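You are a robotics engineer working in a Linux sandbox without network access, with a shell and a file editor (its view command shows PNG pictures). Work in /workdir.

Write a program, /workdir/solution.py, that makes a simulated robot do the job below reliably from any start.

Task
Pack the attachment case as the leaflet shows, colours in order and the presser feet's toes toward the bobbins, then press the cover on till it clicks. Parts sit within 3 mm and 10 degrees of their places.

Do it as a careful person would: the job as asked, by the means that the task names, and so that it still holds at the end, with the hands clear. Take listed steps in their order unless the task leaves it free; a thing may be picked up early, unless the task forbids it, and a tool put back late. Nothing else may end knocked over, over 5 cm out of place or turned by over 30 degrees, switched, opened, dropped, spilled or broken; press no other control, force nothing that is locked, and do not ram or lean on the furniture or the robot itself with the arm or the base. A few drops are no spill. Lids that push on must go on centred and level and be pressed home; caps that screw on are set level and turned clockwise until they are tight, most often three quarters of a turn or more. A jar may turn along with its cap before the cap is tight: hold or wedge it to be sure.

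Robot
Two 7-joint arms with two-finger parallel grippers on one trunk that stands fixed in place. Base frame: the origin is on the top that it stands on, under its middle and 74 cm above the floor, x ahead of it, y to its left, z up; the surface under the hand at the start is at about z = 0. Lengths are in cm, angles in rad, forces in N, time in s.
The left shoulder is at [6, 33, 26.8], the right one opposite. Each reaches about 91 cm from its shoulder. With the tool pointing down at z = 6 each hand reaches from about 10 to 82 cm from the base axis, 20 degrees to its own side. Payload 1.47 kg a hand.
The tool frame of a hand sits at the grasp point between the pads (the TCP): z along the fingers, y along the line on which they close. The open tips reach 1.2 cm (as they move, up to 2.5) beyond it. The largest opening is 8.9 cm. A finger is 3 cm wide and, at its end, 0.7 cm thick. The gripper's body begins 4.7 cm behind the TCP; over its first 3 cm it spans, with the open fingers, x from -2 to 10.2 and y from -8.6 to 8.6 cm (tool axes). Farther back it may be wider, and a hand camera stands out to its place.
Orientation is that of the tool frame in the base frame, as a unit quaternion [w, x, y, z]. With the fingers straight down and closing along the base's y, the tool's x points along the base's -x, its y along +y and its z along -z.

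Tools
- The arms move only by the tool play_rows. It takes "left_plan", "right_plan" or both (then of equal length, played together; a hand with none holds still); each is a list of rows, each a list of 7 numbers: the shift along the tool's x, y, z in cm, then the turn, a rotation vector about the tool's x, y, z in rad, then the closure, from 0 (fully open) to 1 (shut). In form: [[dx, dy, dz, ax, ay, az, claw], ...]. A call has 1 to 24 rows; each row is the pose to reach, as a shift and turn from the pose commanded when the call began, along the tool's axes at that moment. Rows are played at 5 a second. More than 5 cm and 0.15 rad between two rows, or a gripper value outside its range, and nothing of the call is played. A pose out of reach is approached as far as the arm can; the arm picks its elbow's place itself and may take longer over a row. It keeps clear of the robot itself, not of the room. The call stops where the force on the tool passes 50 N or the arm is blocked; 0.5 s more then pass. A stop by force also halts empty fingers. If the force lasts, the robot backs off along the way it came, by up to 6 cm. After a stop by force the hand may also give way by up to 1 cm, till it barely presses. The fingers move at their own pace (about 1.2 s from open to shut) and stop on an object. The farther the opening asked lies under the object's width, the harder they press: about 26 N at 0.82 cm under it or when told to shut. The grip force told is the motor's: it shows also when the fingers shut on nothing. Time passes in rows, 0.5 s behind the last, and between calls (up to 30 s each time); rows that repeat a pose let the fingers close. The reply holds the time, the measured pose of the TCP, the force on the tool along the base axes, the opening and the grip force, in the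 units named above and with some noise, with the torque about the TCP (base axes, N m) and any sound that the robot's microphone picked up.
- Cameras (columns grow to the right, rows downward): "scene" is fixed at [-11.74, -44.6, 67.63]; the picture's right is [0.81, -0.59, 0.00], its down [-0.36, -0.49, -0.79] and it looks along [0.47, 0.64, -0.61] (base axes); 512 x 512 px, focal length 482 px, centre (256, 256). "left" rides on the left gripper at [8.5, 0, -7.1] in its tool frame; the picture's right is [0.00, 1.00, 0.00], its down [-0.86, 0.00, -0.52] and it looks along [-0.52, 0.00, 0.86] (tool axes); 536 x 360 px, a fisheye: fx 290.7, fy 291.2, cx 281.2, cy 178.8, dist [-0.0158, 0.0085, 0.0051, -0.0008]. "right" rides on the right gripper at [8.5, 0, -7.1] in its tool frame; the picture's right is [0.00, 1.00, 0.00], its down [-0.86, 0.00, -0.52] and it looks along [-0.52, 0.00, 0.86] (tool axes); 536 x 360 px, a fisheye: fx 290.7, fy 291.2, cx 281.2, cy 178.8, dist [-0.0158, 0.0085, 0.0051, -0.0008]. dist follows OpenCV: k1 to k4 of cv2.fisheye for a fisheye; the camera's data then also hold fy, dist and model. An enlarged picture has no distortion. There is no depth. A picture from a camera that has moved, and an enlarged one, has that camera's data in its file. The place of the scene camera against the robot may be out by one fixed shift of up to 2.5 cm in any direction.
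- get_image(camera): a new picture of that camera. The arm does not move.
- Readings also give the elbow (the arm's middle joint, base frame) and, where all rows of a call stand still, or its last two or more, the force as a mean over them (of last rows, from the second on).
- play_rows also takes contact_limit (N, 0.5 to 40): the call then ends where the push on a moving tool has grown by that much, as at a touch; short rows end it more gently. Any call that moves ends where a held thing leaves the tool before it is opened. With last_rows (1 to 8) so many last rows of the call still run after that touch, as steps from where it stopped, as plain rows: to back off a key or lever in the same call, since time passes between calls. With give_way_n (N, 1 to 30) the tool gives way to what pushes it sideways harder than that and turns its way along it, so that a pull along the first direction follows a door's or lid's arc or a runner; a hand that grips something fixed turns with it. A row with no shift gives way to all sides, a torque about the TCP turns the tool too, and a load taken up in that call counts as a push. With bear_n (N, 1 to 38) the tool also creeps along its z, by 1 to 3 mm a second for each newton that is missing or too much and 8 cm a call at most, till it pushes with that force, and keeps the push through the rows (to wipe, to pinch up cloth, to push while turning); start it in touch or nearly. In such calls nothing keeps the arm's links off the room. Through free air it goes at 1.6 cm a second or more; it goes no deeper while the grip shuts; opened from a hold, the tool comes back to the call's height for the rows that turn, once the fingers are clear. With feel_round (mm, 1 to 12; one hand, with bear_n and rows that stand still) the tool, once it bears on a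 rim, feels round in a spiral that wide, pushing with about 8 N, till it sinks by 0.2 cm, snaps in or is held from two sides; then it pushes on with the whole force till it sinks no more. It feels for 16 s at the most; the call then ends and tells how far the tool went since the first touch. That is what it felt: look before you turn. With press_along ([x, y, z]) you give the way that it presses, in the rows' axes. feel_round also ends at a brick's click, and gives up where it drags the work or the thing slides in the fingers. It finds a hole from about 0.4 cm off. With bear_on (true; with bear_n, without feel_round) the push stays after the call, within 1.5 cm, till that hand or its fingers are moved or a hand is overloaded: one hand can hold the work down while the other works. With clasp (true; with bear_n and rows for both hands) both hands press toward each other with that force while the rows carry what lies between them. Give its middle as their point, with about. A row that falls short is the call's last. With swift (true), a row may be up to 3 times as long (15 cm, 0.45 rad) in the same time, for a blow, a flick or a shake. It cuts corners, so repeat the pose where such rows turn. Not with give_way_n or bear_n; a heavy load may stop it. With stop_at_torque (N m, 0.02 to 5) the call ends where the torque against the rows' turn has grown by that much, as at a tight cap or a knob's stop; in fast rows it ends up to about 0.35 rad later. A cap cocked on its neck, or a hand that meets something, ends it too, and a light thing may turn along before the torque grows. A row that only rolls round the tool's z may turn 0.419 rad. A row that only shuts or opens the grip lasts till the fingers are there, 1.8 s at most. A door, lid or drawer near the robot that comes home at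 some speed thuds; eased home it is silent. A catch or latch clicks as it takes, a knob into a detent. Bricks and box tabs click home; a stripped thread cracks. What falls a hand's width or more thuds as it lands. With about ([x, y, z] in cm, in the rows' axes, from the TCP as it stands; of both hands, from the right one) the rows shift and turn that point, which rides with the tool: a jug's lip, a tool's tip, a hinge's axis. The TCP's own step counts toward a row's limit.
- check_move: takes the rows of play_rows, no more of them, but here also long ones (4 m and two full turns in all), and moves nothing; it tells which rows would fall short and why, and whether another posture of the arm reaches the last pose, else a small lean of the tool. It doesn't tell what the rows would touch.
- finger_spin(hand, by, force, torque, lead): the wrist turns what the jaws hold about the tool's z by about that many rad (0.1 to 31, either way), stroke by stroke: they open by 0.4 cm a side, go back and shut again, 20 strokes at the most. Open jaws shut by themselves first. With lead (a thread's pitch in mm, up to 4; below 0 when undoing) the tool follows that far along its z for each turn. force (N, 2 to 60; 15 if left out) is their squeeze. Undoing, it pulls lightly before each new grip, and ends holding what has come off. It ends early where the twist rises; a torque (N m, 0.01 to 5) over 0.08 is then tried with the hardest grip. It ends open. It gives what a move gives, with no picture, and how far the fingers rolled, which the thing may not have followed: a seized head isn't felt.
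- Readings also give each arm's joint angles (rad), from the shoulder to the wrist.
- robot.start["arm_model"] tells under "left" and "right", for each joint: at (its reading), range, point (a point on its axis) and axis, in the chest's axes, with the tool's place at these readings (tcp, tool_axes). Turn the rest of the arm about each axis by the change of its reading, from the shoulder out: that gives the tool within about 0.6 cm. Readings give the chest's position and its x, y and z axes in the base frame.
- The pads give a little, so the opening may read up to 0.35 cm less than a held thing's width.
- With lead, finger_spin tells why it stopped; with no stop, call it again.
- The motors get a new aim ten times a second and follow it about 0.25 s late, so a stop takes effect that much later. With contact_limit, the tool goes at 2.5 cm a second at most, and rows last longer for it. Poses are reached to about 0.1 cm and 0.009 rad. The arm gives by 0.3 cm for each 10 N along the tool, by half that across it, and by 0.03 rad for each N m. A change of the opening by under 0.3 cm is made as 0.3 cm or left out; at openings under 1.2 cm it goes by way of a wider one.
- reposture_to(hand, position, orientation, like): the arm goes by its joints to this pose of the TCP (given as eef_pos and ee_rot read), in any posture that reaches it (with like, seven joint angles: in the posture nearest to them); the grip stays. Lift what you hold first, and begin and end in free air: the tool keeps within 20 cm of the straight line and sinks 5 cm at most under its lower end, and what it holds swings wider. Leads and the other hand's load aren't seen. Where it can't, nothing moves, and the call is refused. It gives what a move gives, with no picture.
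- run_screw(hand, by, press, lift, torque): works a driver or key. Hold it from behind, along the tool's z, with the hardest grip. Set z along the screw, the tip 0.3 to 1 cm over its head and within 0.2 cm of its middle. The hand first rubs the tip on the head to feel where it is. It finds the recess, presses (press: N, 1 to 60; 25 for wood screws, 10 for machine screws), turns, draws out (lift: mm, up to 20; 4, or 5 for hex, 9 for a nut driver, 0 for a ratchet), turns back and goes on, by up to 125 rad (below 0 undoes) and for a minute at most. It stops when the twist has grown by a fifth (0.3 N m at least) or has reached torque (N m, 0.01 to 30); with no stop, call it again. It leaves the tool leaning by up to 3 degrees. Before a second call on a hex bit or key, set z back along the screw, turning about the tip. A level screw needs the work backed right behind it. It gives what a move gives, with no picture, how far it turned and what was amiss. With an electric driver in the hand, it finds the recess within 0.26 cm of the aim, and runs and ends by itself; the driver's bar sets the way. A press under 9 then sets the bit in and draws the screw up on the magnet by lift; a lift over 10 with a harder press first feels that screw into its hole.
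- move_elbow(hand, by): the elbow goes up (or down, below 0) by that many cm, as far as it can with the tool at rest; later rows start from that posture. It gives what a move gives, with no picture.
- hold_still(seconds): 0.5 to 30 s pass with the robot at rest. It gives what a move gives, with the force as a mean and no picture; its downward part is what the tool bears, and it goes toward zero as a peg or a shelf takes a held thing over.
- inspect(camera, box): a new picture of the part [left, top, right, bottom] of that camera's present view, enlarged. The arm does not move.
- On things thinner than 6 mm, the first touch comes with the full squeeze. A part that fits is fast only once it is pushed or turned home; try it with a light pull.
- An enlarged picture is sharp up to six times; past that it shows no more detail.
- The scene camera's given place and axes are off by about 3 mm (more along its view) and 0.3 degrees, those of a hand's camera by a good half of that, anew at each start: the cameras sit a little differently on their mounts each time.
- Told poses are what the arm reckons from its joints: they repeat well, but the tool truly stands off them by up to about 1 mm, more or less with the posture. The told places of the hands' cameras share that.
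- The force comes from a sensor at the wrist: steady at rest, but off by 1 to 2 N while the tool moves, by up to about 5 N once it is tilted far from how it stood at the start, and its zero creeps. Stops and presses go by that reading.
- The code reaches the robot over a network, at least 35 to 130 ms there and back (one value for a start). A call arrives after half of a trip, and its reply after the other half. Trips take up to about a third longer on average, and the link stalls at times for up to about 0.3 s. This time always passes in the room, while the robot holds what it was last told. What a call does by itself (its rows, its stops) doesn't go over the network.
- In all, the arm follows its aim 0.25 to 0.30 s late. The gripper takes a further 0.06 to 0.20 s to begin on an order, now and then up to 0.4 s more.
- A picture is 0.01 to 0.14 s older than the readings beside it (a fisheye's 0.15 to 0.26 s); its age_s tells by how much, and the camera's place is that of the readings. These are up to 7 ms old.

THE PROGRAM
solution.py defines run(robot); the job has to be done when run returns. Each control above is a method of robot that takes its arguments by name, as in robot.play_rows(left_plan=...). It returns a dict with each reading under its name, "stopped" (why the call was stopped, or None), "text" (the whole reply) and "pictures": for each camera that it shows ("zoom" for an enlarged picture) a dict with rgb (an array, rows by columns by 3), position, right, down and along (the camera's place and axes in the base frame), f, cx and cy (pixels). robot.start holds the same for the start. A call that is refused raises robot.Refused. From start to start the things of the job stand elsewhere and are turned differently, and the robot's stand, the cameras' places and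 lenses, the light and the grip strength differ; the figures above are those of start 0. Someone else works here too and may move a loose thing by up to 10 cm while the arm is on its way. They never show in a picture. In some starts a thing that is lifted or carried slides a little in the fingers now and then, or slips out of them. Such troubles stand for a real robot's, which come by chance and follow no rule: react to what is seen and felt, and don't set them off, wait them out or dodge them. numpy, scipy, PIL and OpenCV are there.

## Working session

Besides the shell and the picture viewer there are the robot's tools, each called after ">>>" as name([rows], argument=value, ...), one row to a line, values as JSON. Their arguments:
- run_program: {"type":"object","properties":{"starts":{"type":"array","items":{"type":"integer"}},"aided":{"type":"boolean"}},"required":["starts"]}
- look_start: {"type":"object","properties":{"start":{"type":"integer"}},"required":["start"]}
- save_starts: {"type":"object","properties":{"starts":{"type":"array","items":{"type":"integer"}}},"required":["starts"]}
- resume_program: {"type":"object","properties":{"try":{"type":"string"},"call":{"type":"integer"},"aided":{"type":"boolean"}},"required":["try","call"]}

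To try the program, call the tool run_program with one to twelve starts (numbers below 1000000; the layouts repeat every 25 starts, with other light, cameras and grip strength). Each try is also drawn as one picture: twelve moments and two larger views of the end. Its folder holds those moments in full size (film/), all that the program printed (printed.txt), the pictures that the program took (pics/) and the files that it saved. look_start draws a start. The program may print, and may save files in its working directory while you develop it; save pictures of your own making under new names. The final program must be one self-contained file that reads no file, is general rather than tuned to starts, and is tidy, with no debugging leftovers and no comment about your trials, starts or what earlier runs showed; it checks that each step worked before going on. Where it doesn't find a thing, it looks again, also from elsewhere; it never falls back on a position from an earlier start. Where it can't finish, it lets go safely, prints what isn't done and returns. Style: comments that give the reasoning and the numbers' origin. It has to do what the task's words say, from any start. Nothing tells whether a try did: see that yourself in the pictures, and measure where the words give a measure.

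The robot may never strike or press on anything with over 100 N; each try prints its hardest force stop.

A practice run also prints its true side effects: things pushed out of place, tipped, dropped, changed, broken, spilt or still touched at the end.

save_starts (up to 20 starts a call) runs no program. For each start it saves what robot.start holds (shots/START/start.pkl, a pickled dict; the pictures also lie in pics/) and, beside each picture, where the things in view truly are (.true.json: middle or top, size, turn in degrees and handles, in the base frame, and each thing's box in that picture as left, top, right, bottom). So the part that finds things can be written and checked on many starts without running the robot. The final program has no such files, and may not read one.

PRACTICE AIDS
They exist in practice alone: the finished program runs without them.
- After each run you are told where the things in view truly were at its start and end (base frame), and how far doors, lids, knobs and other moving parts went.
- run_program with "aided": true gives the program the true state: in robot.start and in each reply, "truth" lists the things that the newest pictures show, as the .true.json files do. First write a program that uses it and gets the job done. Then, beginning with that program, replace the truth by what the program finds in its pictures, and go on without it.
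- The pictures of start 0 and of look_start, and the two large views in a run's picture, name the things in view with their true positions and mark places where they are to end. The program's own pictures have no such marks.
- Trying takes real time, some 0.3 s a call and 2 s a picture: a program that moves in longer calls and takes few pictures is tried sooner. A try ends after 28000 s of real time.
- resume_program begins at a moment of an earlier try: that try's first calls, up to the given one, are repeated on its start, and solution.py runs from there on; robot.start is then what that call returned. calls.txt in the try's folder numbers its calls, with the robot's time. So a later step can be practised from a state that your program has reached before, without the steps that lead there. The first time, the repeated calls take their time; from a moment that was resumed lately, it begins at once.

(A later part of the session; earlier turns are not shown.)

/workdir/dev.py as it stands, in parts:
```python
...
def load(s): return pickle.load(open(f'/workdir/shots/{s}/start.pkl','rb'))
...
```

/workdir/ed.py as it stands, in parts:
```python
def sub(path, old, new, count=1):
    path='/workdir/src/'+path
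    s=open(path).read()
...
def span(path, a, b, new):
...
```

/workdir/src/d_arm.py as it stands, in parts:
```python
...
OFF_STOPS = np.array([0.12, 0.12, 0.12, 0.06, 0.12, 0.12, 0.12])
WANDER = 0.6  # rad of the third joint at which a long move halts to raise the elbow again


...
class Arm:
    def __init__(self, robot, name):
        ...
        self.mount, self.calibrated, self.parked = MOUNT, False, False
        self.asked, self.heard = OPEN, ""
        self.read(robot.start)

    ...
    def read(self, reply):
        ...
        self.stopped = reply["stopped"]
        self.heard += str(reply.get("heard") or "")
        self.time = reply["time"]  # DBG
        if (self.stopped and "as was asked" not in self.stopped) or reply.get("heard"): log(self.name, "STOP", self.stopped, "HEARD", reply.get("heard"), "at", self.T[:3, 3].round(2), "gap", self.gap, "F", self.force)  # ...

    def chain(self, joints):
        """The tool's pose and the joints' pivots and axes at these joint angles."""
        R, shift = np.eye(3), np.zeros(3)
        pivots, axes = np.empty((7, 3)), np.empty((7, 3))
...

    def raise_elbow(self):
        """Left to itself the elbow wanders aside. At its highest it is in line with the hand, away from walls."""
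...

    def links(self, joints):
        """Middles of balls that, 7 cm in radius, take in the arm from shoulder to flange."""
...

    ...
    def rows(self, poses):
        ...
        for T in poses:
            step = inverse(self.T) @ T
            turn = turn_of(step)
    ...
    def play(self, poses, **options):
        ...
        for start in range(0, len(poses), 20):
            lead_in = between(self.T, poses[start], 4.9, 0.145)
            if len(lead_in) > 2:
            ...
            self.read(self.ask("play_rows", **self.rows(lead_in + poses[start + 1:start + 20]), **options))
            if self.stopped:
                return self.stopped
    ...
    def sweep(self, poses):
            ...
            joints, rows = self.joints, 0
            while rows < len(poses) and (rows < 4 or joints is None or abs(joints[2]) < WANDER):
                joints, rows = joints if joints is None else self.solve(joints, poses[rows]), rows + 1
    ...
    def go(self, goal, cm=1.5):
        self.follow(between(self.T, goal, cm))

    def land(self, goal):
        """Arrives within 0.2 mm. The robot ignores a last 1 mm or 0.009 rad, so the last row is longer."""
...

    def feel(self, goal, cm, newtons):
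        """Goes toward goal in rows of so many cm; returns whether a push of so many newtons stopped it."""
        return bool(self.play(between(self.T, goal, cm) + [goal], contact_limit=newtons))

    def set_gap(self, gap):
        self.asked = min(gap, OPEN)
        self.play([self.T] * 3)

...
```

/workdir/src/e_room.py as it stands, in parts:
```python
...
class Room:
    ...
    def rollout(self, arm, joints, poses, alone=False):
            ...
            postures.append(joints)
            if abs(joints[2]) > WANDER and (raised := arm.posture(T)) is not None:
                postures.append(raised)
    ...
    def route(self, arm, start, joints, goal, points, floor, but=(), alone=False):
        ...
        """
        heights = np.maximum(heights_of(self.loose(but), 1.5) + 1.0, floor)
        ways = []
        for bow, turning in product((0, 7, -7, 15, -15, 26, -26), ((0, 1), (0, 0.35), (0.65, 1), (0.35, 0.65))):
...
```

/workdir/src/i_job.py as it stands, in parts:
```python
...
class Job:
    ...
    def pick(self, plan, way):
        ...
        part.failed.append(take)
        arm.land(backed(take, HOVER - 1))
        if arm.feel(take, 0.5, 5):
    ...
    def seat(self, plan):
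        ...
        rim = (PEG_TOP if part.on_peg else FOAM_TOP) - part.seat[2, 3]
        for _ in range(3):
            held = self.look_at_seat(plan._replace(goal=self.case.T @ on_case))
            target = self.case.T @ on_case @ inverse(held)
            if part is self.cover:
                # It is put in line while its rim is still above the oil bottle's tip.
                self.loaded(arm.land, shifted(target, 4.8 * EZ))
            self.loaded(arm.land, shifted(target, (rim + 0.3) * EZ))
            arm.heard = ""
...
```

View /workdir/v/a.png

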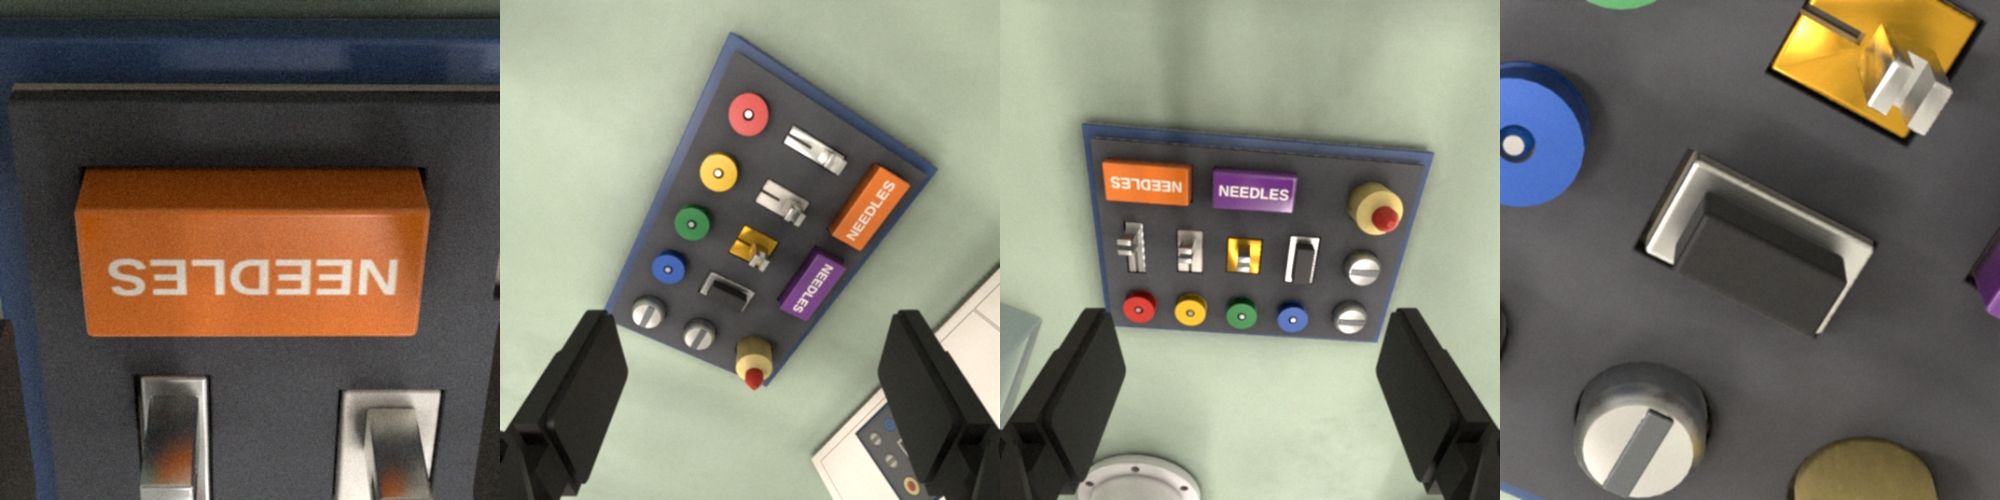

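```bash
cd /workdir && cat > tmp.py <<'EOF'
from ed import *
# --- arm
sub('d_arm.py','''WANDER = 0.6  # rad of the third joint at which a long move halts to raise the elbow again
''','''# How far (cm) the elbow is under its highest place: at the first a long move halts to raise it,
# and move_elbow leaves about the second.
WANDERED, RAISED = 1.3, 0.65
''')
sub('d_arm.py','''        self.asked, self.heard = OPEN, ""
''','''        self.asked, self.heard, self.aim = OPEN, "", self.home
''')
sub('d_arm.py','''        self.heard += str(reply.get("heard") or "")
''','''        self.heard += str(reply.get("heard") or "")
        # Rows count from the commanded pose, which is not told. Each move ends some 0.3 mm off it,
        # anew each time, so a reading corrects the reckoning only in part unless the move was cut short.
        off = inverse(self.aim) @ self.T
        kept = not self.stopped and norm(off[:3, 3]) < 0.2 and norm(turn_of(off)) < 0.02
        self.aim = self.aim @ pose(0.3 * off[:3, 3], 0.3 * turn_of(off)) if kept else self.T
''')
span('d_arm.py','    def raise_elbow(self):','    def links(self','''    def sag(self, joints):
        """How far the elbow is under the top of its circle round the line from shoulder to wrist."""
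        _, pivots, _ = self.chain(joints)
        line, upper = unit(pivots[5] - pivots[1]), pivots[3] - pivots[1]
        spoke = upper - line * (line @ upper)
        return norm(spoke) * norm(line[:2]) - spoke[2]

    def raised(self, joints, T):
        """The joint angles to be expected after raise_elbow; the sag grows with the square of the swing."""
        top = self.posture(T)
        if top is None:
            return None
        guess = top + (joints - top) * np.sqrt(RAISED / self.sag(joints))
        return self.solve(guess, T, 10, np.arange(7) != 2)

    def raise_elbow(self):
        """Left to itself the elbow wanders aside. At its highest it is in line with the hand, away from walls."""
        if self.sag(self.joints) > RAISED:
            before = self.joints  # DBG
            self.read(self.ask("move_elbow", hand=self.name, by=20))
            log("elbow", self.name, "%.2f %.2f" % (self.sag(before), self.sag(self.joints)), before, self.joints[:3])  # DBG

''')
sub('d_arm.py','step = inverse(self.T) @ T','step = inverse(self.aim) @ T')
span('d_arm.py','            lead_in = between(self.T, poses[start], 4.9, 0.145)','            if self.stopped:','''            rows = between(self.aim, poses[start], 4.9, 0.148)
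            if len(rows) > 2:
                raise Mishap("the arm fell short of its way")
            rows += poses[start + 1:start + 20]
            reply = self.ask("play_rows", **self.rows(rows), **options)
            self.aim = rows[-1]
            self.read(reply)
''')
sub('d_arm.py','(rows < 4 or joints is None or abs(joints[2]) < WANDER)','(rows < 4 or joints is None or self.sag(joints) < WANDERED)')
span('d_arm.py','    def land(self, goal):','    def feel(self','')
sub('d_arm.py','self.play([self.T] * 3)','self.play([self.aim] * 3)')
sub('d_arm.py','self.follow(between(self.T, goal, cm))','self.follow(between(self.aim, goal, cm))')
sub('d_arm.py','self.play(between(self.T, goal, cm) + [goal]','self.play(between(self.aim, goal, cm) + [goal]')
sub('e_room.py','if abs(joints[2]) > WANDER and (raised := arm.posture(T)) is not None:','if arm.sag(joints) > WANDERED and (raised := arm.raised(joints, T)) is not None:')
sub('e_room.py','''        heights = np.maximum(heights_of(self.loose(but), 1.5) + 1.0, floor)
''','''        if not self.hand_passes([goal], points, but):
            return None
        heights = np.maximum(heights_of(self.loose(but), 1.5) + 1.0, floor)
''')
# --- job
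sub('i_job.py','arm.land(backed(take, HOVER - 1))','arm.go(backed(take, HOVER - 1))')
sub('i_job.py','self.loaded(arm.land, shifted(target, 4.8 * EZ))','self.loaded(arm.go, shifted(target, 4.8 * EZ))')
sub('i_job.py','self.loaded(arm.land, shifted(target, (rim + 0.3) * EZ))','self.loaded(arm.go, shifted(target, (rim + 0.3) * EZ))')
sub('i_job.py','''        for _ in range(3):
            held''','''        # The arm's scatter alone lands it on the rim now and then; only later tries assume that the look is off.
        for x, y in ((0, 0), (0, 0), (-1, 0), (1, 0), (0, -1), (0, 1)):
            held''')
sub('i_job.py','target = self.case.T @ on_case @ inverse(held)','target = self.case.T @ on_case @ inverse(held) @ pose((x * POCKET_PLAY, y * POCKET_PLAY, 0))')
EOF
python tmp.py && cat > tmp.py <<'EOF'
from lib import *
# lettering measure on all stored pictures of packs
def ripple(part,T,view):
    out=[]
    for face in (EZ,-EZ,EY,-EY):
        line = apply(T, part.middle + face * np.ptp(part.shape.bounds, axis=0) / 2 + np.linspace(-1.7, 1.7, 70)[:, None] * EX)
        seen = view.sees(line)
        if (T[:3, :3] @ face) @ unit(view.eye - line[35]) > 0.3 and seen.sum() > 30:
            rgb=view.sample(view.pixels(line)[None])[0]
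            old=np.log(rgb.min(1)+3); new=gaussian_filter1d(rgb.min(1)/(rgb.max(1)+10),0.7)
            out.append((face[2]>0,abs(old-gaussian_filter1d(old,6))[seen].mean(),abs(new-gaussian_filter1d(new,6))[seen].mean(),view.scale_at(T[:3,3])))
    return out
parts=job_parts(); R=[]
for run in sorted(os.listdir('runs')):
    if run[:3] not in('015','016','017'): continue
    for p in pics(run):
        t=p['tag']
        if isinstance(t,tuple) and t[0] in('pick','after','study') and 'pack' in t[1] and np.shape(t[2])==(4,4):
            part=[q for q in parts if q.name==t[1]][0]; V=pv(p); s,T=locate(part,V,t[2],1.0)
            if s>0.6: R+=ripple(part,T,V)
R=np.array(R,float)
for top in(1,0):
    r=R[R[:,0]==top]; print(top,len(r),'old',np.percentile(r[:,1],[0,10,50,90,100]),'new',np.percentile(r[:,2],[0,10,50,90,100]))
F=pickle.load(open('v/fall.pkl','rb')); print(type(F),len(F)); 
f=F[0] if isinstance(F,list) else None
print({k:(type(v),np.shape(v) if not isinstance(v,(list,tuple)) else len(v)) for k,v in f.items()})
import collections; print(collections.Counter(str(f['tag'][:2] if isinstance(f['tag'],tuple) else f['tag']) for f in F))
EOF
python tmp.py; cat t_tumble.py | head -40
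```

```text
1 31 old [0.168 0.354 0.435 0.483 0.499] new [0.086 0.093 0.147 0.181 0.19 ]
0 5 old [0.038 0.044 0.059 0.155 0.185] new [0.006 0.006 0.008 0.012 0.012]
<class 'list'> 82
{'position': (<class 'numpy.ndarray'>, (3,)), 'right': (<class 'numpy.ndarray'>, (3,)), 'down': (<class 'numpy.ndarray'>, (3,)), 'along': (<class 'numpy.ndarray'>, (3,)), 'f': (<class 'float'>, ()), 'cx': (<class 'float'>, ()), 'cy': (<class 'float'>, ()), 'fy': (<class 'float'>, ()), 'dist': (<class 'numpy.ndarray'>, (4,)), 'model': (<class 'str'>, ()), 'age_s': (<class 'float'>, ()), 'tag': (<class 'tuple'>, 2), 'T': (<class 'numpy.ndarray'>, (4, 4)), 'mount': (<class 'numpy.ndarray'>, (4, 4)), 'gap': (<class 'float'>, ()), 'arm': (<class 'str'>, ()), 'q': (<class 'numpy.ndarray'>, (7,)), 'n': (<class 'int'>, ()), 'time': (<class 'float'>, ()), 'rgb': (<class 'numpy.ndarray'>, (360, 536, 3)), 'run': (<class 'int'>, ())}
Counter({"('whole', {'i': 0, 'name': 'red bobbin', 'truth': {'name': 'plastic bobbin', 'centre': [40.9, -17.5, 0.5], 'size': [2.1, 2.1, 0.9], 'yaw': 136.0, 'tilt': 180, 'foot_top_z': [0.0, 0.9]}, 'case': array([[ 0.002,  1.   ,  0.002, 35.937],\n       [-1.   ,  0.002,  0.002, 23.512],\n       [ 0.002, -0.002,  1.   ,  0.012],\n       [ 0.   ,  0.   ,  0.   ,  1.   ]]), 'packed': [False, False, True, False, False, True, False, False, False, False, True, False, True], 'known': [None, array([[ 1.   , -0.   ,  0.   , 46.659],\n       [-0.   ,  1.   ,  0.   ,  2.678],\n       [-0.   , -0.   ,  1.   ,  0.008],\n       [ 0.   ,  0.   ,  0.   ,  1.   ]]), array([[ 0.002,  1.   ,  0.002, 31.439],\n       [-1.   ,  0.002,  0.002, 23.808],\n       [ 0.002, -0.002,  1.   ,  1.588],\n       [ 0.   ,  0.   ,  0.   ,  1.   ]]), array([[ 1.   , -0.   ,  0.   , 28.12 ],\n       [-0.   ,  1.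   ,  0.001, -3.054],\n       [-0.   , -0.001,  1.   ,  0.006],\n       [ 0.   ,  0.   ,  0.   ,  1.   ]]), array([[-0.963,  0.27 ,  0.   , 24.134],\n       [-0.27 , -0.963, -0.   ,  5.63 ],\n       [ 0.   , -0.   ,  1.   ,  0.   ],\n       [ 0.   ,  0.   ,  0.   ,  1.   ]]), array([[ 0.002,  1.   ,  0.002, 35.732],\n       [-1.   ,  0.002,  0.002, 27.614],\n       [ 0.002, -0.002,  1.   ,  1.222],\n       [ 0.   ,  0.   ,  0.   ,  1.   ]]), array([[ 0.88 ,  0.476,  0.   , 36.246],\n       [-0.476,  0.88 ,  0.002, -5.311],\n       [ 0.001, -0.001,  1.   , -0.004],\n       [ 0.   ,  0.   ,  0.   ,  1.   ]]), array([[-0.512, -0.859,  0.   , 18.269],\n       [ 0.859, -0.512,  0.   , 11.968],\n       [ 0.   ,  0.   ,  1.   , -0.004],\n       [ 0.   ,  0.   ,  0.   ,  1.   ]]), array([[  0.49 ,  -0.872,  -0.001,  43.666],\n       [  0.872,   0.49 ,   0.   , -19.105],\n       [  0.   ,  -0.001,   1.   ,   0.   ],\n       [  0.   ,   0.   ,   0.   ,   1.   ]]), array([[-0.886, -0.464, -0.   , 15.724],\n       [ 0.464, -0.886,  0.   ,  5.844],\n       [-0.001,  0.   ,  1.   , -0.01 ],\n       [ 0.   ,  0.   ,  0.   ,  1.   ]]), array([[ 0.002,  1.   ,  0.002, 40.339],\n       [-1.   ,  0.002,  0.002, 23.722],\n       [ 0.002, -0.002,  1.   ,  1.224],\n       [ 0.   ,  0.   ,  0.   ,  1.   ]]), array([[  1.   ,   0.   ,  -0.   ,  23.355],\n       [ -0.   ,   1.   ,   0.   , -10.042],\n       [  0.   ,  -0.   ,   1.   ,  -0.01 ],\n       [  0.   ,   0.   ,   0.   ,   1.   ]]), array([[ 0.002,  1.   ,  0.002, 35.744],\n       [-1.   ,  0.002,  0.002, 20.114],\n       [ 0.002, -0.002,  1.   ,  1.24 ],\n       [ 0.   ,  0.   ,  0.   ,  1.   ]])], 'on_case': False})": 2, "('fallen', {'i': 0, 'name': 'red bobbin', 'truth': {'name': 'plastic bobbin', 'centre': [40.9, -17.5, 0.5], 'size':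 [2.1, 2.1, 0.9], 'yaw': 136.0, 'tilt': 180, 'foot_top_z': [0.0, 0.9]}, 'case': array([[ 0.002,  1.   ,  0.002, 35.937],\n       [-1.   ,  0.002,  0.002, 23.512],\n       [ 0.002, -0.002,  1.   ,  0.012],\n       [ 0.   ,  0.   ,  0.   ,  1.   ]]), 'packed': [False, False, True, False, False, True, False, False, False, False, True, False, True], 'known': [None, array([[ 1.   , -0.   ,  0.   , 46.659],\n       [-0.   ,  1.   ,  0.   ,  2.678],\n       [-0.   , -0.   ,  1.   ,  0.008],\n       [ 0.   ,  0.   ,  0.   ,  1.   ]]), array([[ 0.002,  1.   ,  0.002, 31.439],\n       [-1.   ,  0.002,  0.002, 23.808],\n       [ 0.002, -0.002,  1.   ,  1.588],\n       [ 0.   ,  0.   ,  0.   ,  1.   ]]), array([[ 1.   , -0.   ,  0.   , 28.12 ],\n       [-0.   ,  1.   ,  0.001, -3.054],\n       [-0.   , -0.001,  1.   ,  0.006],\n       [ 0.   ,  0.   ,  0.   ,  1.   ]]), array([[-0.963,  0.27 ,  0.   , 24.134],\n       [-0.27 , -0.963, -0.   ,  5.63 ],\n       [ 0.   , -0.   ,  1.   ,  0.   ],\n       [ 0.   ,  0.   ,  0.   ,  1.   ]]), array([[ 0.002,  1.   ,  0.002, 35.732],\n       [-1.   ,  0.002,  0.002, 27.614],\n       [ 0.002, -0.002,  1.   ,  1.222],\n       [ 0.   ,  0.   ,  0.   ,  1.   ]]), array([[ 0.88 ,  0.476,  0.   , 36.246],\n       [-0.476,  0.88 ,  0.002, -5.311],\n       [ 0.001, -0.001,  1.   , -0.004],\n       [ 0.   ,  0.   ,  0.   ,  1.   ]]), array([[-0.512, -0.859,  0.   , 18.269],\n       [ 0.859, -0.512,  0.   , 11.968],\n       [ 0.   ,  0.   ,  1.   , -0.004],\n       [ 0.   ,  0.   ,  0.   ,  1.   ]]), array([[  0.49 ,  -0.872,  -0.001,  43.666],\n       [  0.872,   0.49 ,   0.   , -19.105],\n       [  0.   ,  -0.001,   1.   ,   0.   ],\n       [  0.   ,   0.   ,   0.   ,   1.   ]]), array([[-0.886, -0.464, -0.   , 15.724],\n       [ 0.464, -0.886,  0.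   ,  5.844],\n       [-0.001,  0.   ,  1.   , -0.01 ],\n       [ 0.   ,  0.   ,  0.   ,  1.   ]]), array([[ 0.002,  1.   ,  0.002, 40.339],\n       [-1.   ,  0.002,  0.002, 23.722],\n       [ 0.002, -0.002,  1.   ,  1.224],\n       [ 0.   ,  0.   ,  0.   ,  1.   ]]), array([[  1.   ,   0.   ,  -0.   ,  23.355],\n       [ -0.   ,   1.   ,   0.   , -10.042],\n       [  0.   ,  -0.   ,   1.   ,  -0.01 ],\n       [  0.   ,   0.   ,   0.   ,   1.   ]]), array([[ 0.002,  1.   ,  0.002, 35.744],\n       [-1.   ,  0.002,  0.002, 20.114],\n       [ 0.002, -0.002,  1.   ,  1.24 ],\n       [ 0.   ,  0.   ,  0.   ,  1.   ]])], 'on_case': False})": 2, "('whole', {'i': 7, 'name': 'bobbin case', 'truth': {'name': 'bobbin case', 'centre': [16.5, -13.7, 0.7], 'size': [2.3, 2.3, 1.4], 'yaw': -10.0, 'tilt': 0, 'foot_top_z': [0.0, 1.4]}, 'case': array([[ 0.002,  1.   ,  0.002, 35.937],\n       [-1.   ,  0.002,  0.002, 23.512],\n       [ 0.002, -0.002,  1.   ,  0.012],\n       [ 0.   ,  0.   ,  0.   ,  1.   ]]), 'packed': [False, False, True, False, False, True, False, False, False, False, True, False, True], 'known': [None, array([[ 1.   , -0.   ,  0.   , 46.659],\n       [-0.   ,  1.   ,  0.   ,  2.678],\n       [-0.   , -0.   ,  1.   ,  0.008],\n       [ 0.   ,  0.   ,  0.   ,  1.   ]]), array([[ 0.002,  1.   ,  0.002, 31.439],\n       [-1.   ,  0.002,  0.002, 23.808],\n       [ 0.002, -0.002,  1.   ,  1.588],\n       [ 0.   ,  0.   ,  0.   ,  1.   ]]), array([[ 1.   , -0.   ,  0.   , 28.12 ],\n       [-0.   ,  1.   ,  0.001, -3.054],\n       [-0.   , -0.001,  1.   ,  0.006],\n       [ 0.   ,  0.   ,  0.   ,  1.   ]]), array([[-0.963,  0.27 ,  0.   , 24.134],\n       [-0.27 , -0.963, -0.   ,  5.63 ],\n       [ 0.   , -0.   ,  1.   ,  0.   ],\n       [ 0.   ,  0.   ,  0.   ,  1.   ]]), array([[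 0.002,  1.   ,  0.002, 35.732],\n       [-1.   ,  0.002,  0.002, 27.614],\n       [ 0.002, -0.002,  1.   ,  1.222],\n       [ 0.   ,  0.   ,  0.   ,  1.   ]]), array([[ 0.88 ,  0.476,  0.   , 36.246],\n       [-0.476,  0.88 ,  0.002, -5.311],\n       [ 0.001, -0.001,  1.   , -0.004],\n       [ 0.   ,  0.   ,  0.   ,  1.   ]]), None, array([[  0.49 ,  -0.872,  -0.001,  43.666],\n       [  0.872,   0.49 ,   0.   , -19.105],\n       [  0.   ,  -0.001,   1.   ,   0.   ],\n       [  0.   ,   0.   ,   0.   ,   1.   ]]), array([[-0.886, -0.464, -0.   , 15.724],\n       [ 0.464, -0.886,  0.   ,  5.844],\n       [-0.001,  0.   ,  1.   , -0.01 ],\n       [ 0.   ,  0.   ,  0.   ,  1.   ]]), array([[ 0.002,  1.   ,  0.002, 40.339],\n       [-1.   ,  0.002,  0.002, 23.722],\n       [ 0.002, -0.002,  1.   ,  1.224],\n       [ 0.   ,  0.   ,  0.   ,  1.   ]]), array([[  1.   ,   0.   ,  -0.   ,  23.355],\n       [ -0.   ,   1.   ,   0.   , -10.042],\n       [  0.   ,  -0.   ,   1.   ,  -0.01 ],\n       [  0.   ,   0.   ,   0.   ,   1.   ]]), array([[ 0.002,  1.   ,  0.002, 35.744],\n       [-1.   ,  0.002,  0.002, 20.114],\n       [ 0.002, -0.002,  1.   ,  1.24 ],\n       [ 0.   ,  0.   ,  0.   ,  1.   ]])], 'on_case': False})": 2, "('fallen', {'i': 7, 'name': 'bobbin case', 'truth': {'name': 'bobbin case', 'centre': [16.5, -13.7, 0.7], 'size': [2.3, 2.3, 1.4], 'yaw': -10.0, 'tilt': 0, 'foot_top_z': [0.0, 1.4]}, 'case': array([[ 0.002,  1.   ,  0.002, 35.937],\n       [-1.   ,  0.002,  0.002, 23.512],\n       [ 0.002, -0.002,  1.   ,  0.012],\n       [ 0.   ,  0.   ,  0.   ,  1.   ]]), 'packed': [False, False, True, False, False, True, False, False, False, False, True, False, True], 'known': [None, array([[ 1.   , -0.   ,  0.   , 46.659],\n       [-0.   ,  1.   ,  0.   ,  2.678],\n       [-0.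   , -0.   ,  1.   ,  0.008],\n       [ 0.   ,  0.   ,  0.   ,  1.   ]]), array([[ 0.002,  1.   ,  0.002, 31.439],\n       [-1.   ,  0.002,  0.002, 23.808],\n       [ 0.002, -0.002,  1.   ,  1.588],\n       [ 0.   ,  0.   ,  0.   ,  1.   ]]), array([[ 1.   , -0.   ,  0.   , 28.12 ],\n       [-0.   ,  1.   ,  0.001, -3.054],\n       [-0.   , -0.001,  1.   ,  0.006],\n       [ 0.   ,  0.   ,  0.   ,  1.   ]]), array([[-0.963,  0.27 ,  0.   , 24.134],\n       [-0.27 , -0.963, -0.   ,  5.63 ],\n       [ 0.   , -0.   ,  1.   ,  0.   ],\n       [ 0.   ,  0.   ,  0.   ,  1.   ]]), array([[ 0.002,  1.   ,  0.002, 35.732],\n       [-1.   ,  0.002,  0.002, 27.614],\n       [ 0.002, -0.002,  1.   ,  1.222],\n       [ 0.   ,  0.   ,  0.   ,  1.   ]]), array([[ 0.88 ,  0.476,  0.   , 36.246],\n       [-0.476,  0.88 ,  0.002, -5.311],\n       [ 0.001, -0.001,  1.   , -0.004],\n       [ 0.   ,  0.   ,  0.   ,  1.   ]]), None, array([[  0.49 ,  -0.872,  -0.001,  43.666],\n       [  0.872,   0.49 ,   0.   , -19.105],\n       [  0.   ,  -0.001,   1.   ,   0.   ],\n       [  0.   ,   0.   ,   0.   ,   1.   ]]), array([[-0.886, -0.464, -0.   , 15.724],\n       [ 0.464, -0.886,  0.   ,  5.844],\n       [-0.001,  0.   ,  1.   , -0.01 ],\n       [ 0.   ,  0.   ,  0.   ,  1.   ]]), array([[ 0.002,  1.   ,  0.002, 40.339],\n       [-1.   ,  0.002,  0.002, 23.722],\n       [ 0.002, -0.002,  1.   ,  1.224],\n       [ 0.   ,  0.   ,  0.   ,  1.   ]]), array([[  1.   ,   0.   ,  -0.   ,  23.355],\n       [ -0.   ,   1.   ,   0.   , -10.042],\n       [  0.   ,  -0.   ,   1.   ,  -0.01 ],\n       [  0.   ,   0.   ,   0.   ,   1.   ]]), array([[ 0.002,  1.   ,  0.002, 35.744],\n       [-1.   ,  0.002,  0.002, 20.114],\n       [ 0.002, -0.002,  1.   ,  1.24 ],\n       [ 0.   ,  0.   ,  0.   ,  1.   ]])],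 'on_case': False})": 2, "('whole', {'i': 6, 'name': 'hemming foot', 'truth': {'name': 'hemming foot', 'centre': [47.6, -7.8, 1.1], 'size': [2.2, 2.5, 2.4], 'yaw': -100.0, 'tilt': 100, 'foot_top_z': [-0.3, 2.5]}, 'case': array([[ 0.002,  1.   ,  0.002, 35.937],\n       [-1.   ,  0.002,  0.002, 23.512],\n       [ 0.002, -0.002,  1.   ,  0.012],\n       [ 0.   ,  0.   ,  0.   ,  1.   ]]), 'packed': [False, False, True, False, False, True, False, False, False, False, True, False, True], 'known': [None, array([[ 1.   , -0.   ,  0.   , 46.659],\n       [-0.   ,  1.   ,  0.   ,  2.678],\n       [-0.   , -0.   ,  1.   ,  0.008],\n       [ 0.   ,  0.   ,  0.   ,  1.   ]]), array([[ 0.002,  1.   ,  0.002, 31.439],\n       [-1.   ,  0.002,  0.002, 23.808],\n       [ 0.002, -0.002,  1.   ,  1.588],\n       [ 0.   ,  0.   ,  0.   ,  1.   ]]), array([[ 1.   , -0.   ,  0.   , 28.12 ],\n       [-0.   ,  1.   ,  0.001, -3.054],\n       [-0.   , -0.001,  1.   ,  0.006],\n       [ 0.   ,  0.   ,  0.   ,  1.   ]]), array([[-0.963,  0.27 ,  0.   , 24.134],\n       [-0.27 , -0.963, -0.   ,  5.63 ],\n       [ 0.   , -0.   ,  1.   ,  0.   ],\n       [ 0.   ,  0.   ,  0.   ,  1.   ]]), array([[ 0.002,  1.   ,  0.002, 35.732],\n       [-1.   ,  0.002,  0.002, 27.614],\n       [ 0.002, -0.002,  1.   ,  1.222],\n       [ 0.   ,  0.   ,  0.   ,  1.   ]]), None, None, array([[  0.492,  -0.871,   0.   ,  43.522],\n       [  0.871,   0.492,  -0.   , -18.774],\n       [  0.   ,   0.   ,   1.   ,  -0.02 ],\n       [  0.   ,   0.   ,   0.   ,   1.   ]]), array([[-0.886, -0.464, -0.   , 15.724],\n       [ 0.464, -0.886,  0.   ,  5.844],\n       [-0.001,  0.   ,  1.   , -0.01 ],\n       [ 0.   ,  0.   ,  0.   ,  1.   ]]), array([[ 0.002,  1.   ,  0.002, 40.339],\n       [-1.   ,  0.002,  0.002, 23.722],\n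       [ 0.002, -0.002,  1.   ,  1.224],\n       [ 0.   ,  0.   ,  0.   ,  1.   ]]), array([[  1.   ,   0.   ,  -0.   ,  23.355],\n       [ -0.   ,   1.   ,   0.   , -10.042],\n       [  0.   ,  -0.   ,   1.   ,  -0.01 ],\n       [  0.   ,   0.   ,   0.   ,   1.   ]]), array([[ 0.002,  1.   ,  0.002, 35.744],\n       [-1.   ,  0.002,  0.002, 20.114],\n       [ 0.002, -0.002,  1.   ,  1.24 ],\n       [ 0.   ,  0.   ,  0.   ,  1.   ]])], 'on_case': False})": 2, "('fallen', {'i': 6, 'name': 'hemming foot', 'truth': {'name': 'hemming foot', 'centre': [47.6, -7.8, 1.1], 'size': [2.2, 2.5, 2.4], 'yaw': -100.0, 'tilt': 100, 'foot_top_z': [-0.3, 2.5]}, 'case': array([[ 0.002,  1.   ,  0.002, 35.937],\n       [-1.   ,  0.002,  0.002, 23.512],\n       [ 0.002, -0.002,  1.   ,  0.012],\n       [ 0.   ,  0.   ,  0.   ,  1.   ]]), 'packed': [False, False, True, False, False, True, False, False, False, False, True, False, True], 'known': [None, array([[ 1.   , -0.   ,  0.   , 46.659],\n       [-0.   ,  1.   ,  0.   ,  2.678],\n       [-0.   , -0.   ,  1.   ,  0.008],\n       [ 0.   ,  0.   ,  0.   ,  1.   ]]), array([[ 0.002,  1.   ,  0.002, 31.439],\n       [-1.   ,  0.002,  0.002, 23.808],\n       [ 0.002, -0.002,  1.   ,  1.588],\n       [ 0.   ,  0.   ,  0.   ,  1.   ]]), array([[ 1.   , -0.   ,  0.   , 28.12 ],\n       [-0.   ,  1.   ,  0.001, -3.054],\n       [-0.   , -0.001,  1.   ,  0.006],\n       [ 0.   ,  0.   ,  0.   ,  1.   ]]), array([[-0.963,  0.27 ,  0.   , 24.134],\n       [-0.27 , -0.963, -0.   ,  5.63 ],\n       [ 0.   , -0.   ,  1.   ,  0.   ],\n       [ 0.   ,  0.   ,  0.   ,  1.   ]]), array([[ 0.002,  1.   ,  0.002, 35.732],\n       [-1.   ,  0.002,  0.002, 27.614],\n       [ 0.002, -0.002,  1.   ,  1.222],\n       [ 0.   ,  0.   ,  0.   ,  1.   ]]), None, None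, array([[  0.492,  -0.871,   0.   ,  43.522],\n       [  0.871,   0.492,  -0.   , -18.774],\n       [  0.   ,   0.   ,   1.   ,  -0.02 ],\n       [  0.   ,   0.   ,   0.   ,   1.   ]]), array([[-0.886, -0.464, -0.   , 15.724],\n       [ 0.464, -0.886,  0.   ,  5.844],\n       [-0.001,  0.   ,  1.   , -0.01 ],\n       [ 0.   ,  0.   ,  0.   ,  1.   ]]), array([[ 0.002,  1.   ,  0.002, 40.339],\n       [-1.   ,  0.002,  0.002, 23.722],\n       [ 0.002, -0.002,  1.   ,  1.224],\n       [ 0.   ,  0.   ,  0.   ,  1.   ]]), array([[  1.   ,   0.   ,  -0.   ,  23.355],\n       [ -0.   ,  < truncated 84117 characters >.   ]])], 'on_case': False})": 1, "('fallen', {'i': 8, 'name': 'bobbin case', 'truth': {'name': 'bobbin case', 'centre': [34.2, -25.3, 0.7], 'size': [2.3, 2.3, 1.4], 'yaw': -74.0, 'tilt': 180, 'foot_top_z': [0.0, 1.4]}, 'case': array([[ 0.004,  1.   ,  0.004, 36.028],\n       [-1.   ,  0.004,  0.001, 23.498],\n       [ 0.001, -0.004,  1.   ,  0.025],\n       [ 0.   ,  0.   ,  0.   ,  1.   ]]), 'packed': [False, True, True, False, False, False, False, True, False, True, False, False, False], 'known': [array([[ 1.   ,  0.   , -0.   , 46.158],\n       [ 0.   ,  1.   ,  0.001, -4.213],\n       [ 0.   , -0.001,  1.   ,  0.005],\n       [ 0.   ,  0.   ,  0.   ,  1.   ]]), array([[ 0.004,  1.   ,  0.004, 31.521],\n       [-1.   ,  0.004,  0.001, 27.385],\n       [ 0.001, -0.004,  1.   ,  1.607],\n       [ 0.   ,  0.   ,  0.   ,  1.   ]]), array([[ 0.004,  1.   ,  0.004, 31.533],\n       [-1.   ,  0.004,  0.001, 23.785],\n       [ 0.001, -0.004,  1.   ,  1.612],\n       [ 0.   ,  0.   ,  0.   ,  1.   ]]), array([[ 1.   , -0.   ,  0.   , 22.816],\n       [-0.   ,  1.   ,  0.   ,  6.521],\n       [-0.   , -0.   ,  1.   ,  0.003],\n       [ 0.   ,  0.   ,  0.   ,  1.   ]]),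 array([[ -0.267,  -0.964,  -0.001,  35.762],\n       [  0.964,  -0.267,   0.   , -10.769],\n       [ -0.   ,  -0.001,   1.   ,  -0.004],\n       [  0.   ,   0.   ,   0.   ,   1.   ]]), array([[ -0.81 ,   0.587,  -0.   ,  66.246],\n       [ -0.587,  -0.81 ,   0.   , -13.255],\n       [ -0.   ,   0.   ,   1.   ,  -0.009],\n       [  0.   ,   0.   ,   0.   ,   1.   ]]), array([[ 0.091, -0.996, -0.001, 49.867],\n       [ 0.996,  0.091,  0.   ,  3.33 ],\n       [-0.   , -0.001,  1.   , -0.003],\n       [ 0.   ,  0.   ,  0.   ,  1.   ]]), array([[ 0.004,  1.   ,  0.004, 31.759],\n       [-1.   ,  0.004,  0.001, 16.085],\n       [ 0.001, -0.004,  1.   ,  1.273],\n       [ 0.   ,  0.   ,  0.   ,  1.   ]]), None, array([[-0.004, -1.   ,  0.004, 40.41 ],\n       [ 1.   , -0.004,  0.001, 29.916],\n       [-0.001,  0.004,  1.   ,  1.219],\n       [ 0.   ,  0.   ,  0.   ,  1.   ]]), array([[ 1.   , -0.004, -0.001, 27.517],\n       [ 0.004,  1.   , -0.   , -2.241],\n       [ 0.001,  0.   ,  1.   ,  0.   ],\n       [ 0.   ,  0.   ,  0.   ,  1.   ]]), array([[ 1.   , -0.   , -0.001, 47.207],\n       [-0.   ,  1.   , -0.001, 15.409],\n       [ 0.001,  0.001,  1.   ,  0.003],\n       [ 0.   ,  0.   ,  0.   ,  1.   ]]), array([[-0.865, -0.502,  0.   , 15.869],\n       [ 0.502, -0.865, -0.   , -3.862],\n       [ 0.   , -0.   ,  1.   , -0.007],\n       [ 0.   ,  0.   ,  0.   ,  1.   ]])], 'on_case': False})": 1, "('whole', {'i': 10, 'name': 'purple needle pack', 'truth': {'name': 'needle pack', 'centre': [25.8, -7.6, 0.8], 'size': [4.8, 2.2, 1.5], 'yaw': 109.0, 'tilt': 180, 'foot_top_z': [0.0, 1.5]}, 'case': array([[ 0.004,  1.   ,  0.004, 36.028],\n       [-1.   ,  0.004,  0.001, 23.498],\n       [ 0.001, -0.004,  1.   ,  0.025],\n       [ 0.   ,  0.   ,  0.   ,  1.   ]]), 'packed': [False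, True, True, False, False, False, False, True, False, True, False, False, False], 'known': [array([[ 1.   ,  0.   , -0.   , 46.158],\n       [ 0.   ,  1.   ,  0.001, -4.213],\n       [ 0.   , -0.001,  1.   ,  0.005],\n       [ 0.   ,  0.   ,  0.   ,  1.   ]]), array([[ 0.004,  1.   ,  0.004, 31.521],\n       [-1.   ,  0.004,  0.001, 27.385],\n       [ 0.001, -0.004,  1.   ,  1.607],\n       [ 0.   ,  0.   ,  0.   ,  1.   ]]), array([[ 0.004,  1.   ,  0.004, 31.533],\n       [-1.   ,  0.004,  0.001, 23.785],\n       [ 0.001, -0.004,  1.   ,  1.612],\n       [ 0.   ,  0.   ,  0.   ,  1.   ]]), array([[ 1.   , -0.   ,  0.   , 22.816],\n       [-0.   ,  1.   ,  0.   ,  6.521],\n       [-0.   , -0.   ,  1.   ,  0.003],\n       [ 0.   ,  0.   ,  0.   ,  1.   ]]), array([[ -0.267,  -0.964,  -0.001,  35.762],\n       [  0.964,  -0.267,   0.   , -10.769],\n       [ -0.   ,  -0.001,   1.   ,  -0.004],\n       [  0.   ,   0.   ,   0.   ,   1.   ]]), array([[ -0.81 ,   0.587,  -0.   ,  66.246],\n       [ -0.587,  -0.81 ,   0.   , -13.255],\n       [ -0.   ,   0.   ,   1.   ,  -0.009],\n       [  0.   ,   0.   ,   0.   ,   1.   ]]), array([[ 0.091, -0.996, -0.001, 49.867],\n       [ 0.996,  0.091,  0.   ,  3.33 ],\n       [-0.   , -0.001,  1.   , -0.003],\n       [ 0.   ,  0.   ,  0.   ,  1.   ]]), array([[ 0.004,  1.   ,  0.004, 31.759],\n       [-1.   ,  0.004,  0.001, 16.085],\n       [ 0.001, -0.004,  1.   ,  1.273],\n       [ 0.   ,  0.   ,  0.   ,  1.   ]]), None, array([[-0.004, -1.   ,  0.004, 40.41 ],\n       [ 1.   , -0.004,  0.001, 29.916],\n       [-0.001,  0.004,  1.   ,  1.219],\n       [ 0.   ,  0.   ,  0.   ,  1.   ]]), None, array([[ 1.   , -0.   , -0.001, 47.207],\n       [-0.   ,  1.   , -0.001, 15.409],\n       [ 0.001,  0.001,  1.   ,  0.003],\n       [ 0.   ,  0.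   ,  0.   ,  1.   ]]), array([[-0.865, -0.502,  0.   , 15.869],\n       [ 0.502, -0.865, -0.   , -3.862],\n       [ 0.   , -0.   ,  1.   , -0.007],\n       [ 0.   ,  0.   ,  0.   ,  1.   ]])], 'on_case': False})": 1, "('fallen', {'i': 10, 'name': 'purple needle pack', 'truth': {'name': 'needle pack', 'centre': [25.8, -7.6, 0.8], 'size': [4.8, 2.2, 1.5], 'yaw': 109.0, 'tilt': 180, 'foot_top_z': [0.0, 1.5]}, 'case': array([[ 0.004,  1.   ,  0.004, 36.028],\n       [-1.   ,  0.004,  0.001, 23.498],\n       [ 0.001, -0.004,  1.   ,  0.025],\n       [ 0.   ,  0.   ,  0.   ,  1.   ]]), 'packed': [False, True, True, False, False, False, False, True, False, True, False, False, False], 'known': [array([[ 1.   ,  0.   , -0.   , 46.158],\n       [ 0.   ,  1.   ,  0.001, -4.213],\n       [ 0.   , -0.001,  1.   ,  0.005],\n       [ 0.   ,  0.   ,  0.   ,  1.   ]]), array([[ 0.004,  1.   ,  0.004, 31.521],\n       [-1.   ,  0.004,  0.001, 27.385],\n       [ 0.001, -0.004,  1.   ,  1.607],\n       [ 0.   ,  0.   ,  0.   ,  1.   ]]), array([[ 0.004,  1.   ,  0.004, 31.533],\n       [-1.   ,  0.004,  0.001, 23.785],\n       [ 0.001, -0.004,  1.   ,  1.612],\n       [ 0.   ,  0.   ,  0.   ,  1.   ]]), array([[ 1.   , -0.   ,  0.   , 22.816],\n       [-0.   ,  1.   ,  0.   ,  6.521],\n       [-0.   , -0.   ,  1.   ,  0.003],\n       [ 0.   ,  0.   ,  0.   ,  1.   ]]), array([[ -0.267,  -0.964,  -0.001,  35.762],\n       [  0.964,  -0.267,   0.   , -10.769],\n       [ -0.   ,  -0.001,   1.   ,  -0.004],\n       [  0.   ,   0.   ,   0.   ,   1.   ]]), array([[ -0.81 ,   0.587,  -0.   ,  66.246],\n       [ -0.587,  -0.81 ,   0.   , -13.255],\n       [ -0.   ,   0.   ,   1.   ,  -0.009],\n       [  0.   ,   0.   ,   0.   ,   1.   ]]), array([[ 0.091, -0.996, -0.001, 49.867],\n       [ 0.996,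  0.091,  0.   ,  3.33 ],\n       [-0.   , -0.001,  1.   , -0.003],\n       [ 0.   ,  0.   ,  0.   ,  1.   ]]), array([[ 0.004,  1.   ,  0.004, 31.759],\n       [-1.   ,  0.004,  0.001, 16.085],\n       [ 0.001, -0.004,  1.   ,  1.273],\n       [ 0.   ,  0.   ,  0.   ,  1.   ]]), None, array([[-0.004, -1.   ,  0.004, 40.41 ],\n       [ 1.   , -0.004,  0.001, 29.916],\n       [-0.001,  0.004,  1.   ,  1.219],\n       [ 0.   ,  0.   ,  0.   ,  1.   ]]), None, array([[ 1.   , -0.   , -0.001, 47.207],\n       [-0.   ,  1.   , -0.001, 15.409],\n       [ 0.001,  0.001,  1.   ,  0.003],\n       [ 0.   ,  0.   ,  0.   ,  1.   ]]), array([[-0.865, -0.502,  0.   , 15.869],\n       [ 0.502, -0.865, -0.   , -3.862],\n       [ 0.   , -0.   ,  1.   , -0.007],\n       [ 0.   ,  0.   ,  0.   ,  1.   ]])], 'on_case': False})": 1, "('whole', {'i': 0, 'name': 'red bobbin', 'truth': {'name': 'plastic bobbin', 'centre': [50.1, 16.0, 0.5], 'size': [2.1, 2.1, 0.9], 'yaw': -179.0, 'tilt': 0, 'foot_top_z': [0.0, 0.9]}, 'case': array([[ 0.004,  1.   ,  0.004, 36.028],\n       [-1.   ,  0.004,  0.001, 23.498],\n       [ 0.001, -0.004,  1.   ,  0.025],\n       [ 0.   ,  0.   ,  0.   ,  1.   ]]), 'packed': [False, True, True, False, False, False, False, True, False, True, False, False, False], 'known': [None, array([[ 0.004,  1.   ,  0.004, 31.521],\n       [-1.   ,  0.004,  0.001, 27.385],\n       [ 0.001, -0.004,  1.   ,  1.607],\n       [ 0.   ,  0.   ,  0.   ,  1.   ]]), array([[ 0.004,  1.   ,  0.004, 31.533],\n       [-1.   ,  0.004,  0.001, 23.785],\n       [ 0.001, -0.004,  1.   ,  1.612],\n       [ 0.   ,  0.   ,  0.   ,  1.   ]]), array([[ 1.   , -0.   ,  0.   , 22.816],\n       [-0.   ,  1.   ,  0.   ,  6.521],\n       [-0.   , -0.   ,  1.   ,  0.003],\n       [ 0.   ,  0.   ,  0.   ,  1.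   ]]), None, array([[ -0.81 ,   0.587,  -0.   ,  66.246],\n       [ -0.587,  -0.81 ,   0.   , -13.255],\n       [ -0.   ,   0.   ,   1.   ,  -0.009],\n       [  0.   ,   0.   ,   0.   ,   1.   ]]), array([[ 0.091, -0.996, -0.001, 49.867],\n       [ 0.996,  0.091,  0.   ,  3.33 ],\n       [-0.   , -0.001,  1.   , -0.003],\n       [ 0.   ,  0.   ,  0.   ,  1.   ]]), array([[ 0.004,  1.   ,  0.004, 31.759],\n       [-1.   ,  0.004,  0.001, 16.085],\n       [ 0.001, -0.004,  1.   ,  1.273],\n       [ 0.   ,  0.   ,  0.   ,  1.   ]]), None, array([[-0.004, -1.   ,  0.004, 40.41 ],\n       [ 1.   , -0.004,  0.001, 29.916],\n       [-0.001,  0.004,  1.   ,  1.219],\n       [ 0.   ,  0.   ,  0.   ,  1.   ]]), None, None, array([[-0.865, -0.502,  0.   , 15.869],\n       [ 0.502, -0.865, -0.   , -3.862],\n       [ 0.   , -0.   ,  1.   , -0.007],\n       [ 0.   ,  0.   ,  0.   ,  1.   ]])], 'on_case': True})": 1, "('case', {'i': 0, 'name': 'red bobbin', 'truth': {'name': 'plastic bobbin', 'centre': [50.1, 16.0, 0.5], 'size': [2.1, 2.1, 0.9], 'yaw': -179.0, 'tilt': 0, 'foot_top_z': [0.0, 0.9]}, 'case': array([[ 0.004,  1.   ,  0.004, 36.028],\n       [-1.   ,  0.004,  0.001, 23.498],\n       [ 0.001, -0.004,  1.   ,  0.025],\n       [ 0.   ,  0.   ,  0.   ,  1.   ]]), 'packed': [False, True, True, False, False, False, False, True, False, True, False, False, False], 'known': [None, array([[ 0.004,  1.   ,  0.004, 31.521],\n       [-1.   ,  0.004,  0.001, 27.385],\n       [ 0.001, -0.004,  1.   ,  1.607],\n       [ 0.   ,  0.   ,  0.   ,  1.   ]]), array([[ 0.004,  1.   ,  0.004, 31.533],\n       [-1.   ,  0.004,  0.001, 23.785],\n       [ 0.001, -0.004,  1.   ,  1.612],\n       [ 0.   ,  0.   ,  0.   ,  1.   ]]), array([[ 1.   , -0.   ,  0.   , 22.816],\n       [-0.   ,  1.   ,  0.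   ,  6.521],\n       [-0.   , -0.   ,  1.   ,  0.003],\n       [ 0.   ,  0.   ,  0.   ,  1.   ]]), None, array([[ -0.81 ,   0.587,  -0.   ,  66.246],\n       [ -0.587,  -0.81 ,   0.   , -13.255],\n       [ -0.   ,   0.   ,   1.   ,  -0.009],\n       [  0.   ,   0.   ,   0.   ,   1.   ]]), array([[ 0.091, -0.996, -0.001, 49.867],\n       [ 0.996,  0.091,  0.   ,  3.33 ],\n       [-0.   , -0.001,  1.   , -0.003],\n       [ 0.   ,  0.   ,  0.   ,  1.   ]]), array([[ 0.004,  1.   ,  0.004, 31.759],\n       [-1.   ,  0.004,  0.001, 16.085],\n       [ 0.001, -0.004,  1.   ,  1.273],\n       [ 0.   ,  0.   ,  0.   ,  1.   ]]), None, array([[-0.004, -1.   ,  0.004, 40.41 ],\n       [ 1.   , -0.004,  0.001, 29.916],\n       [-0.001,  0.004,  1.   ,  1.219],\n       [ 0.   ,  0.   ,  0.   ,  1.   ]]), None, None, array([[-0.865, -0.502,  0.   , 15.869],\n       [ 0.502, -0.865, -0.   , -3.862],\n       [ 0.   , -0.   ,  1.   , -0.007],\n       [ 0.   ,  0.   ,  0.   ,  1.   ]])], 'on_case': True})": 1, "('fallen', {'i': 0, 'name': 'red bobbin', 'truth': {'name': 'plastic bobbin', 'centre': [50.1, 16.0, 0.5], 'size': [2.1, 2.1, 0.9], 'yaw': -179.0, 'tilt': 0, 'foot_top_z': [0.0, 0.9]}, 'case': array([[ 0.004,  1.   ,  0.004, 36.028],\n       [-1.   ,  0.004,  0.001, 23.498],\n       [ 0.001, -0.004,  1.   ,  0.025],\n       [ 0.   ,  0.   ,  0.   ,  1.   ]]), 'packed': [False, True, True, False, False, False, False, True, False, True, False, False, False], 'known': [None, array([[ 0.004,  1.   ,  0.004, 31.521],\n       [-1.   ,  0.004,  0.001, 27.385],\n       [ 0.001, -0.004,  1.   ,  1.607],\n       [ 0.   ,  0.   ,  0.   ,  1.   ]]), array([[ 0.004,  1.   ,  0.004, 31.533],\n       [-1.   ,  0.004,  0.001, 23.785],\n       [ 0.001, -0.004,  1.   ,  1.612],\n       [ 0.   ,  0.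   ,  0.   ,  1.   ]]), array([[ 1.   , -0.   ,  0.   , 22.816],\n       [-0.   ,  1.   ,  0.   ,  6.521],\n       [-0.   , -0.   ,  1.   ,  0.003],\n       [ 0.   ,  0.   ,  0.   ,  1.   ]]), None, array([[ -0.81 ,   0.587,  -0.   ,  66.246],\n       [ -0.587,  -0.81 ,   0.   , -13.255],\n       [ -0.   ,   0.   ,   1.   ,  -0.009],\n       [  0.   ,   0.   ,   0.   ,   1.   ]]), array([[ 0.091, -0.996, -0.001, 49.867],\n       [ 0.996,  0.091,  0.   ,  3.33 ],\n       [-0.   , -0.001,  1.   , -0.003],\n       [ 0.   ,  0.   ,  0.   ,  1.   ]]), array([[ 0.004,  1.   ,  0.004, 31.759],\n       [-1.   ,  0.004,  0.001, 16.085],\n       [ 0.001, -0.004,  1.   ,  1.273],\n       [ 0.   ,  0.   ,  0.   ,  1.   ]]), None, array([[-0.004, -1.   ,  0.004, 40.41 ],\n       [ 1.   , -0.004,  0.001, 29.916],\n       [-0.001,  0.004,  1.   ,  1.219],\n       [ 0.   ,  0.   ,  0.   ,  1.   ]]), None, None, array([[-0.865, -0.502,  0.   , 15.869],\n       [ 0.502, -0.865, -0.   , -3.862],\n       [ 0.   , -0.   ,  1.   , -0.007],\n       [ 0.   ,  0.   ,  0.   ,  1.   ]])], 'on_case': True})": 1})
from lib import *
from scipy.spatial import ConvexHull
import time,sys
def lowest(shape,T): return apply(T,np.vstack(list(shape.corners())))[:,2].min()
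def stances(part, leaning):
    points = np.vstack(list(part.shape.corners()))
    hull = ConvexHull(points)
    a,b,c = np.moveaxis(points[hull.simplices],1,0)
    downs = hull.equations[np.argsort(-norm(np.cross(b-a,c-a))),:3]
    if leaning:
        k=np.arange(60); z=1-(2*k+1)/60
        downs=np.vstack([downs,np.c_[np.sqrt(1-z*z)*np.cos(2.4*k),np.sqrt(1-z*z)*np.sin(2.4*k),z]])
    rnd=part.holds[0][0] is None
    if rnd: downs=np.c_[norm(downs[:,:2]),0*downs[:,0],downs[:,2]]
    elif part.alike<2*PI: downs=downs*np.where(downs[:,:1]+0.3*downs[:,1:2]<0,(-1,-1,1),1)
    kept=[]
    for d in downs:
        if all(d@o<np.cos(0.25) for o in kept): kept.append(d)
    out=[]
    for d in kept:
        T=pose(turn=unit(np.cross(d,-EZ)+1e-9*EY)*np.arccos(np.clip(-d[2],-1,1)))@pose(-part.middle)
        out.append(shifted(T,-lowest(part.shape,T)*EZ))
    return out
def tumbled(part,view,near,floor,leaning):
    st=stances(part,leaning)
    poses=[upright(*near[:2],floor,yaw)@S for S in st for yaw in np.arange(24)*PI/12]
    best=[]
    found=scan(part.shape,poses,view,1.3,0.16)
    picked=[]
    for sc,T in found:
        if all(norm(T[:3,3]-o[:3,3])>0.3 or (norm(turn_of(inverse(o)@T))>0.4 and (part.holds[0][0] is not None or T[:3,2]@o[:3,2]<0.95)) for o in picked): picked.append(T)
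        if len(picked)>=(16 if leaning else 8): break
    for T in picked:
        for reach in (0.2,0.08):
            frame=pose(apply(T,part.middle))
            T=fit(part.shape,T,view,(0.15,0.15,0.05 if floor==0 else 0.15,0.12,0.12,0.15),reach,frame)
            ray=frame[:3,3]-view.eye
            if floor==0: T=shifted(T,-ray/ray[2]*lowest(part.shape,T))
        best.append((merit(part,T,view),T))
    return len(st),sorted(best,key=lambda p:-p[0])
```

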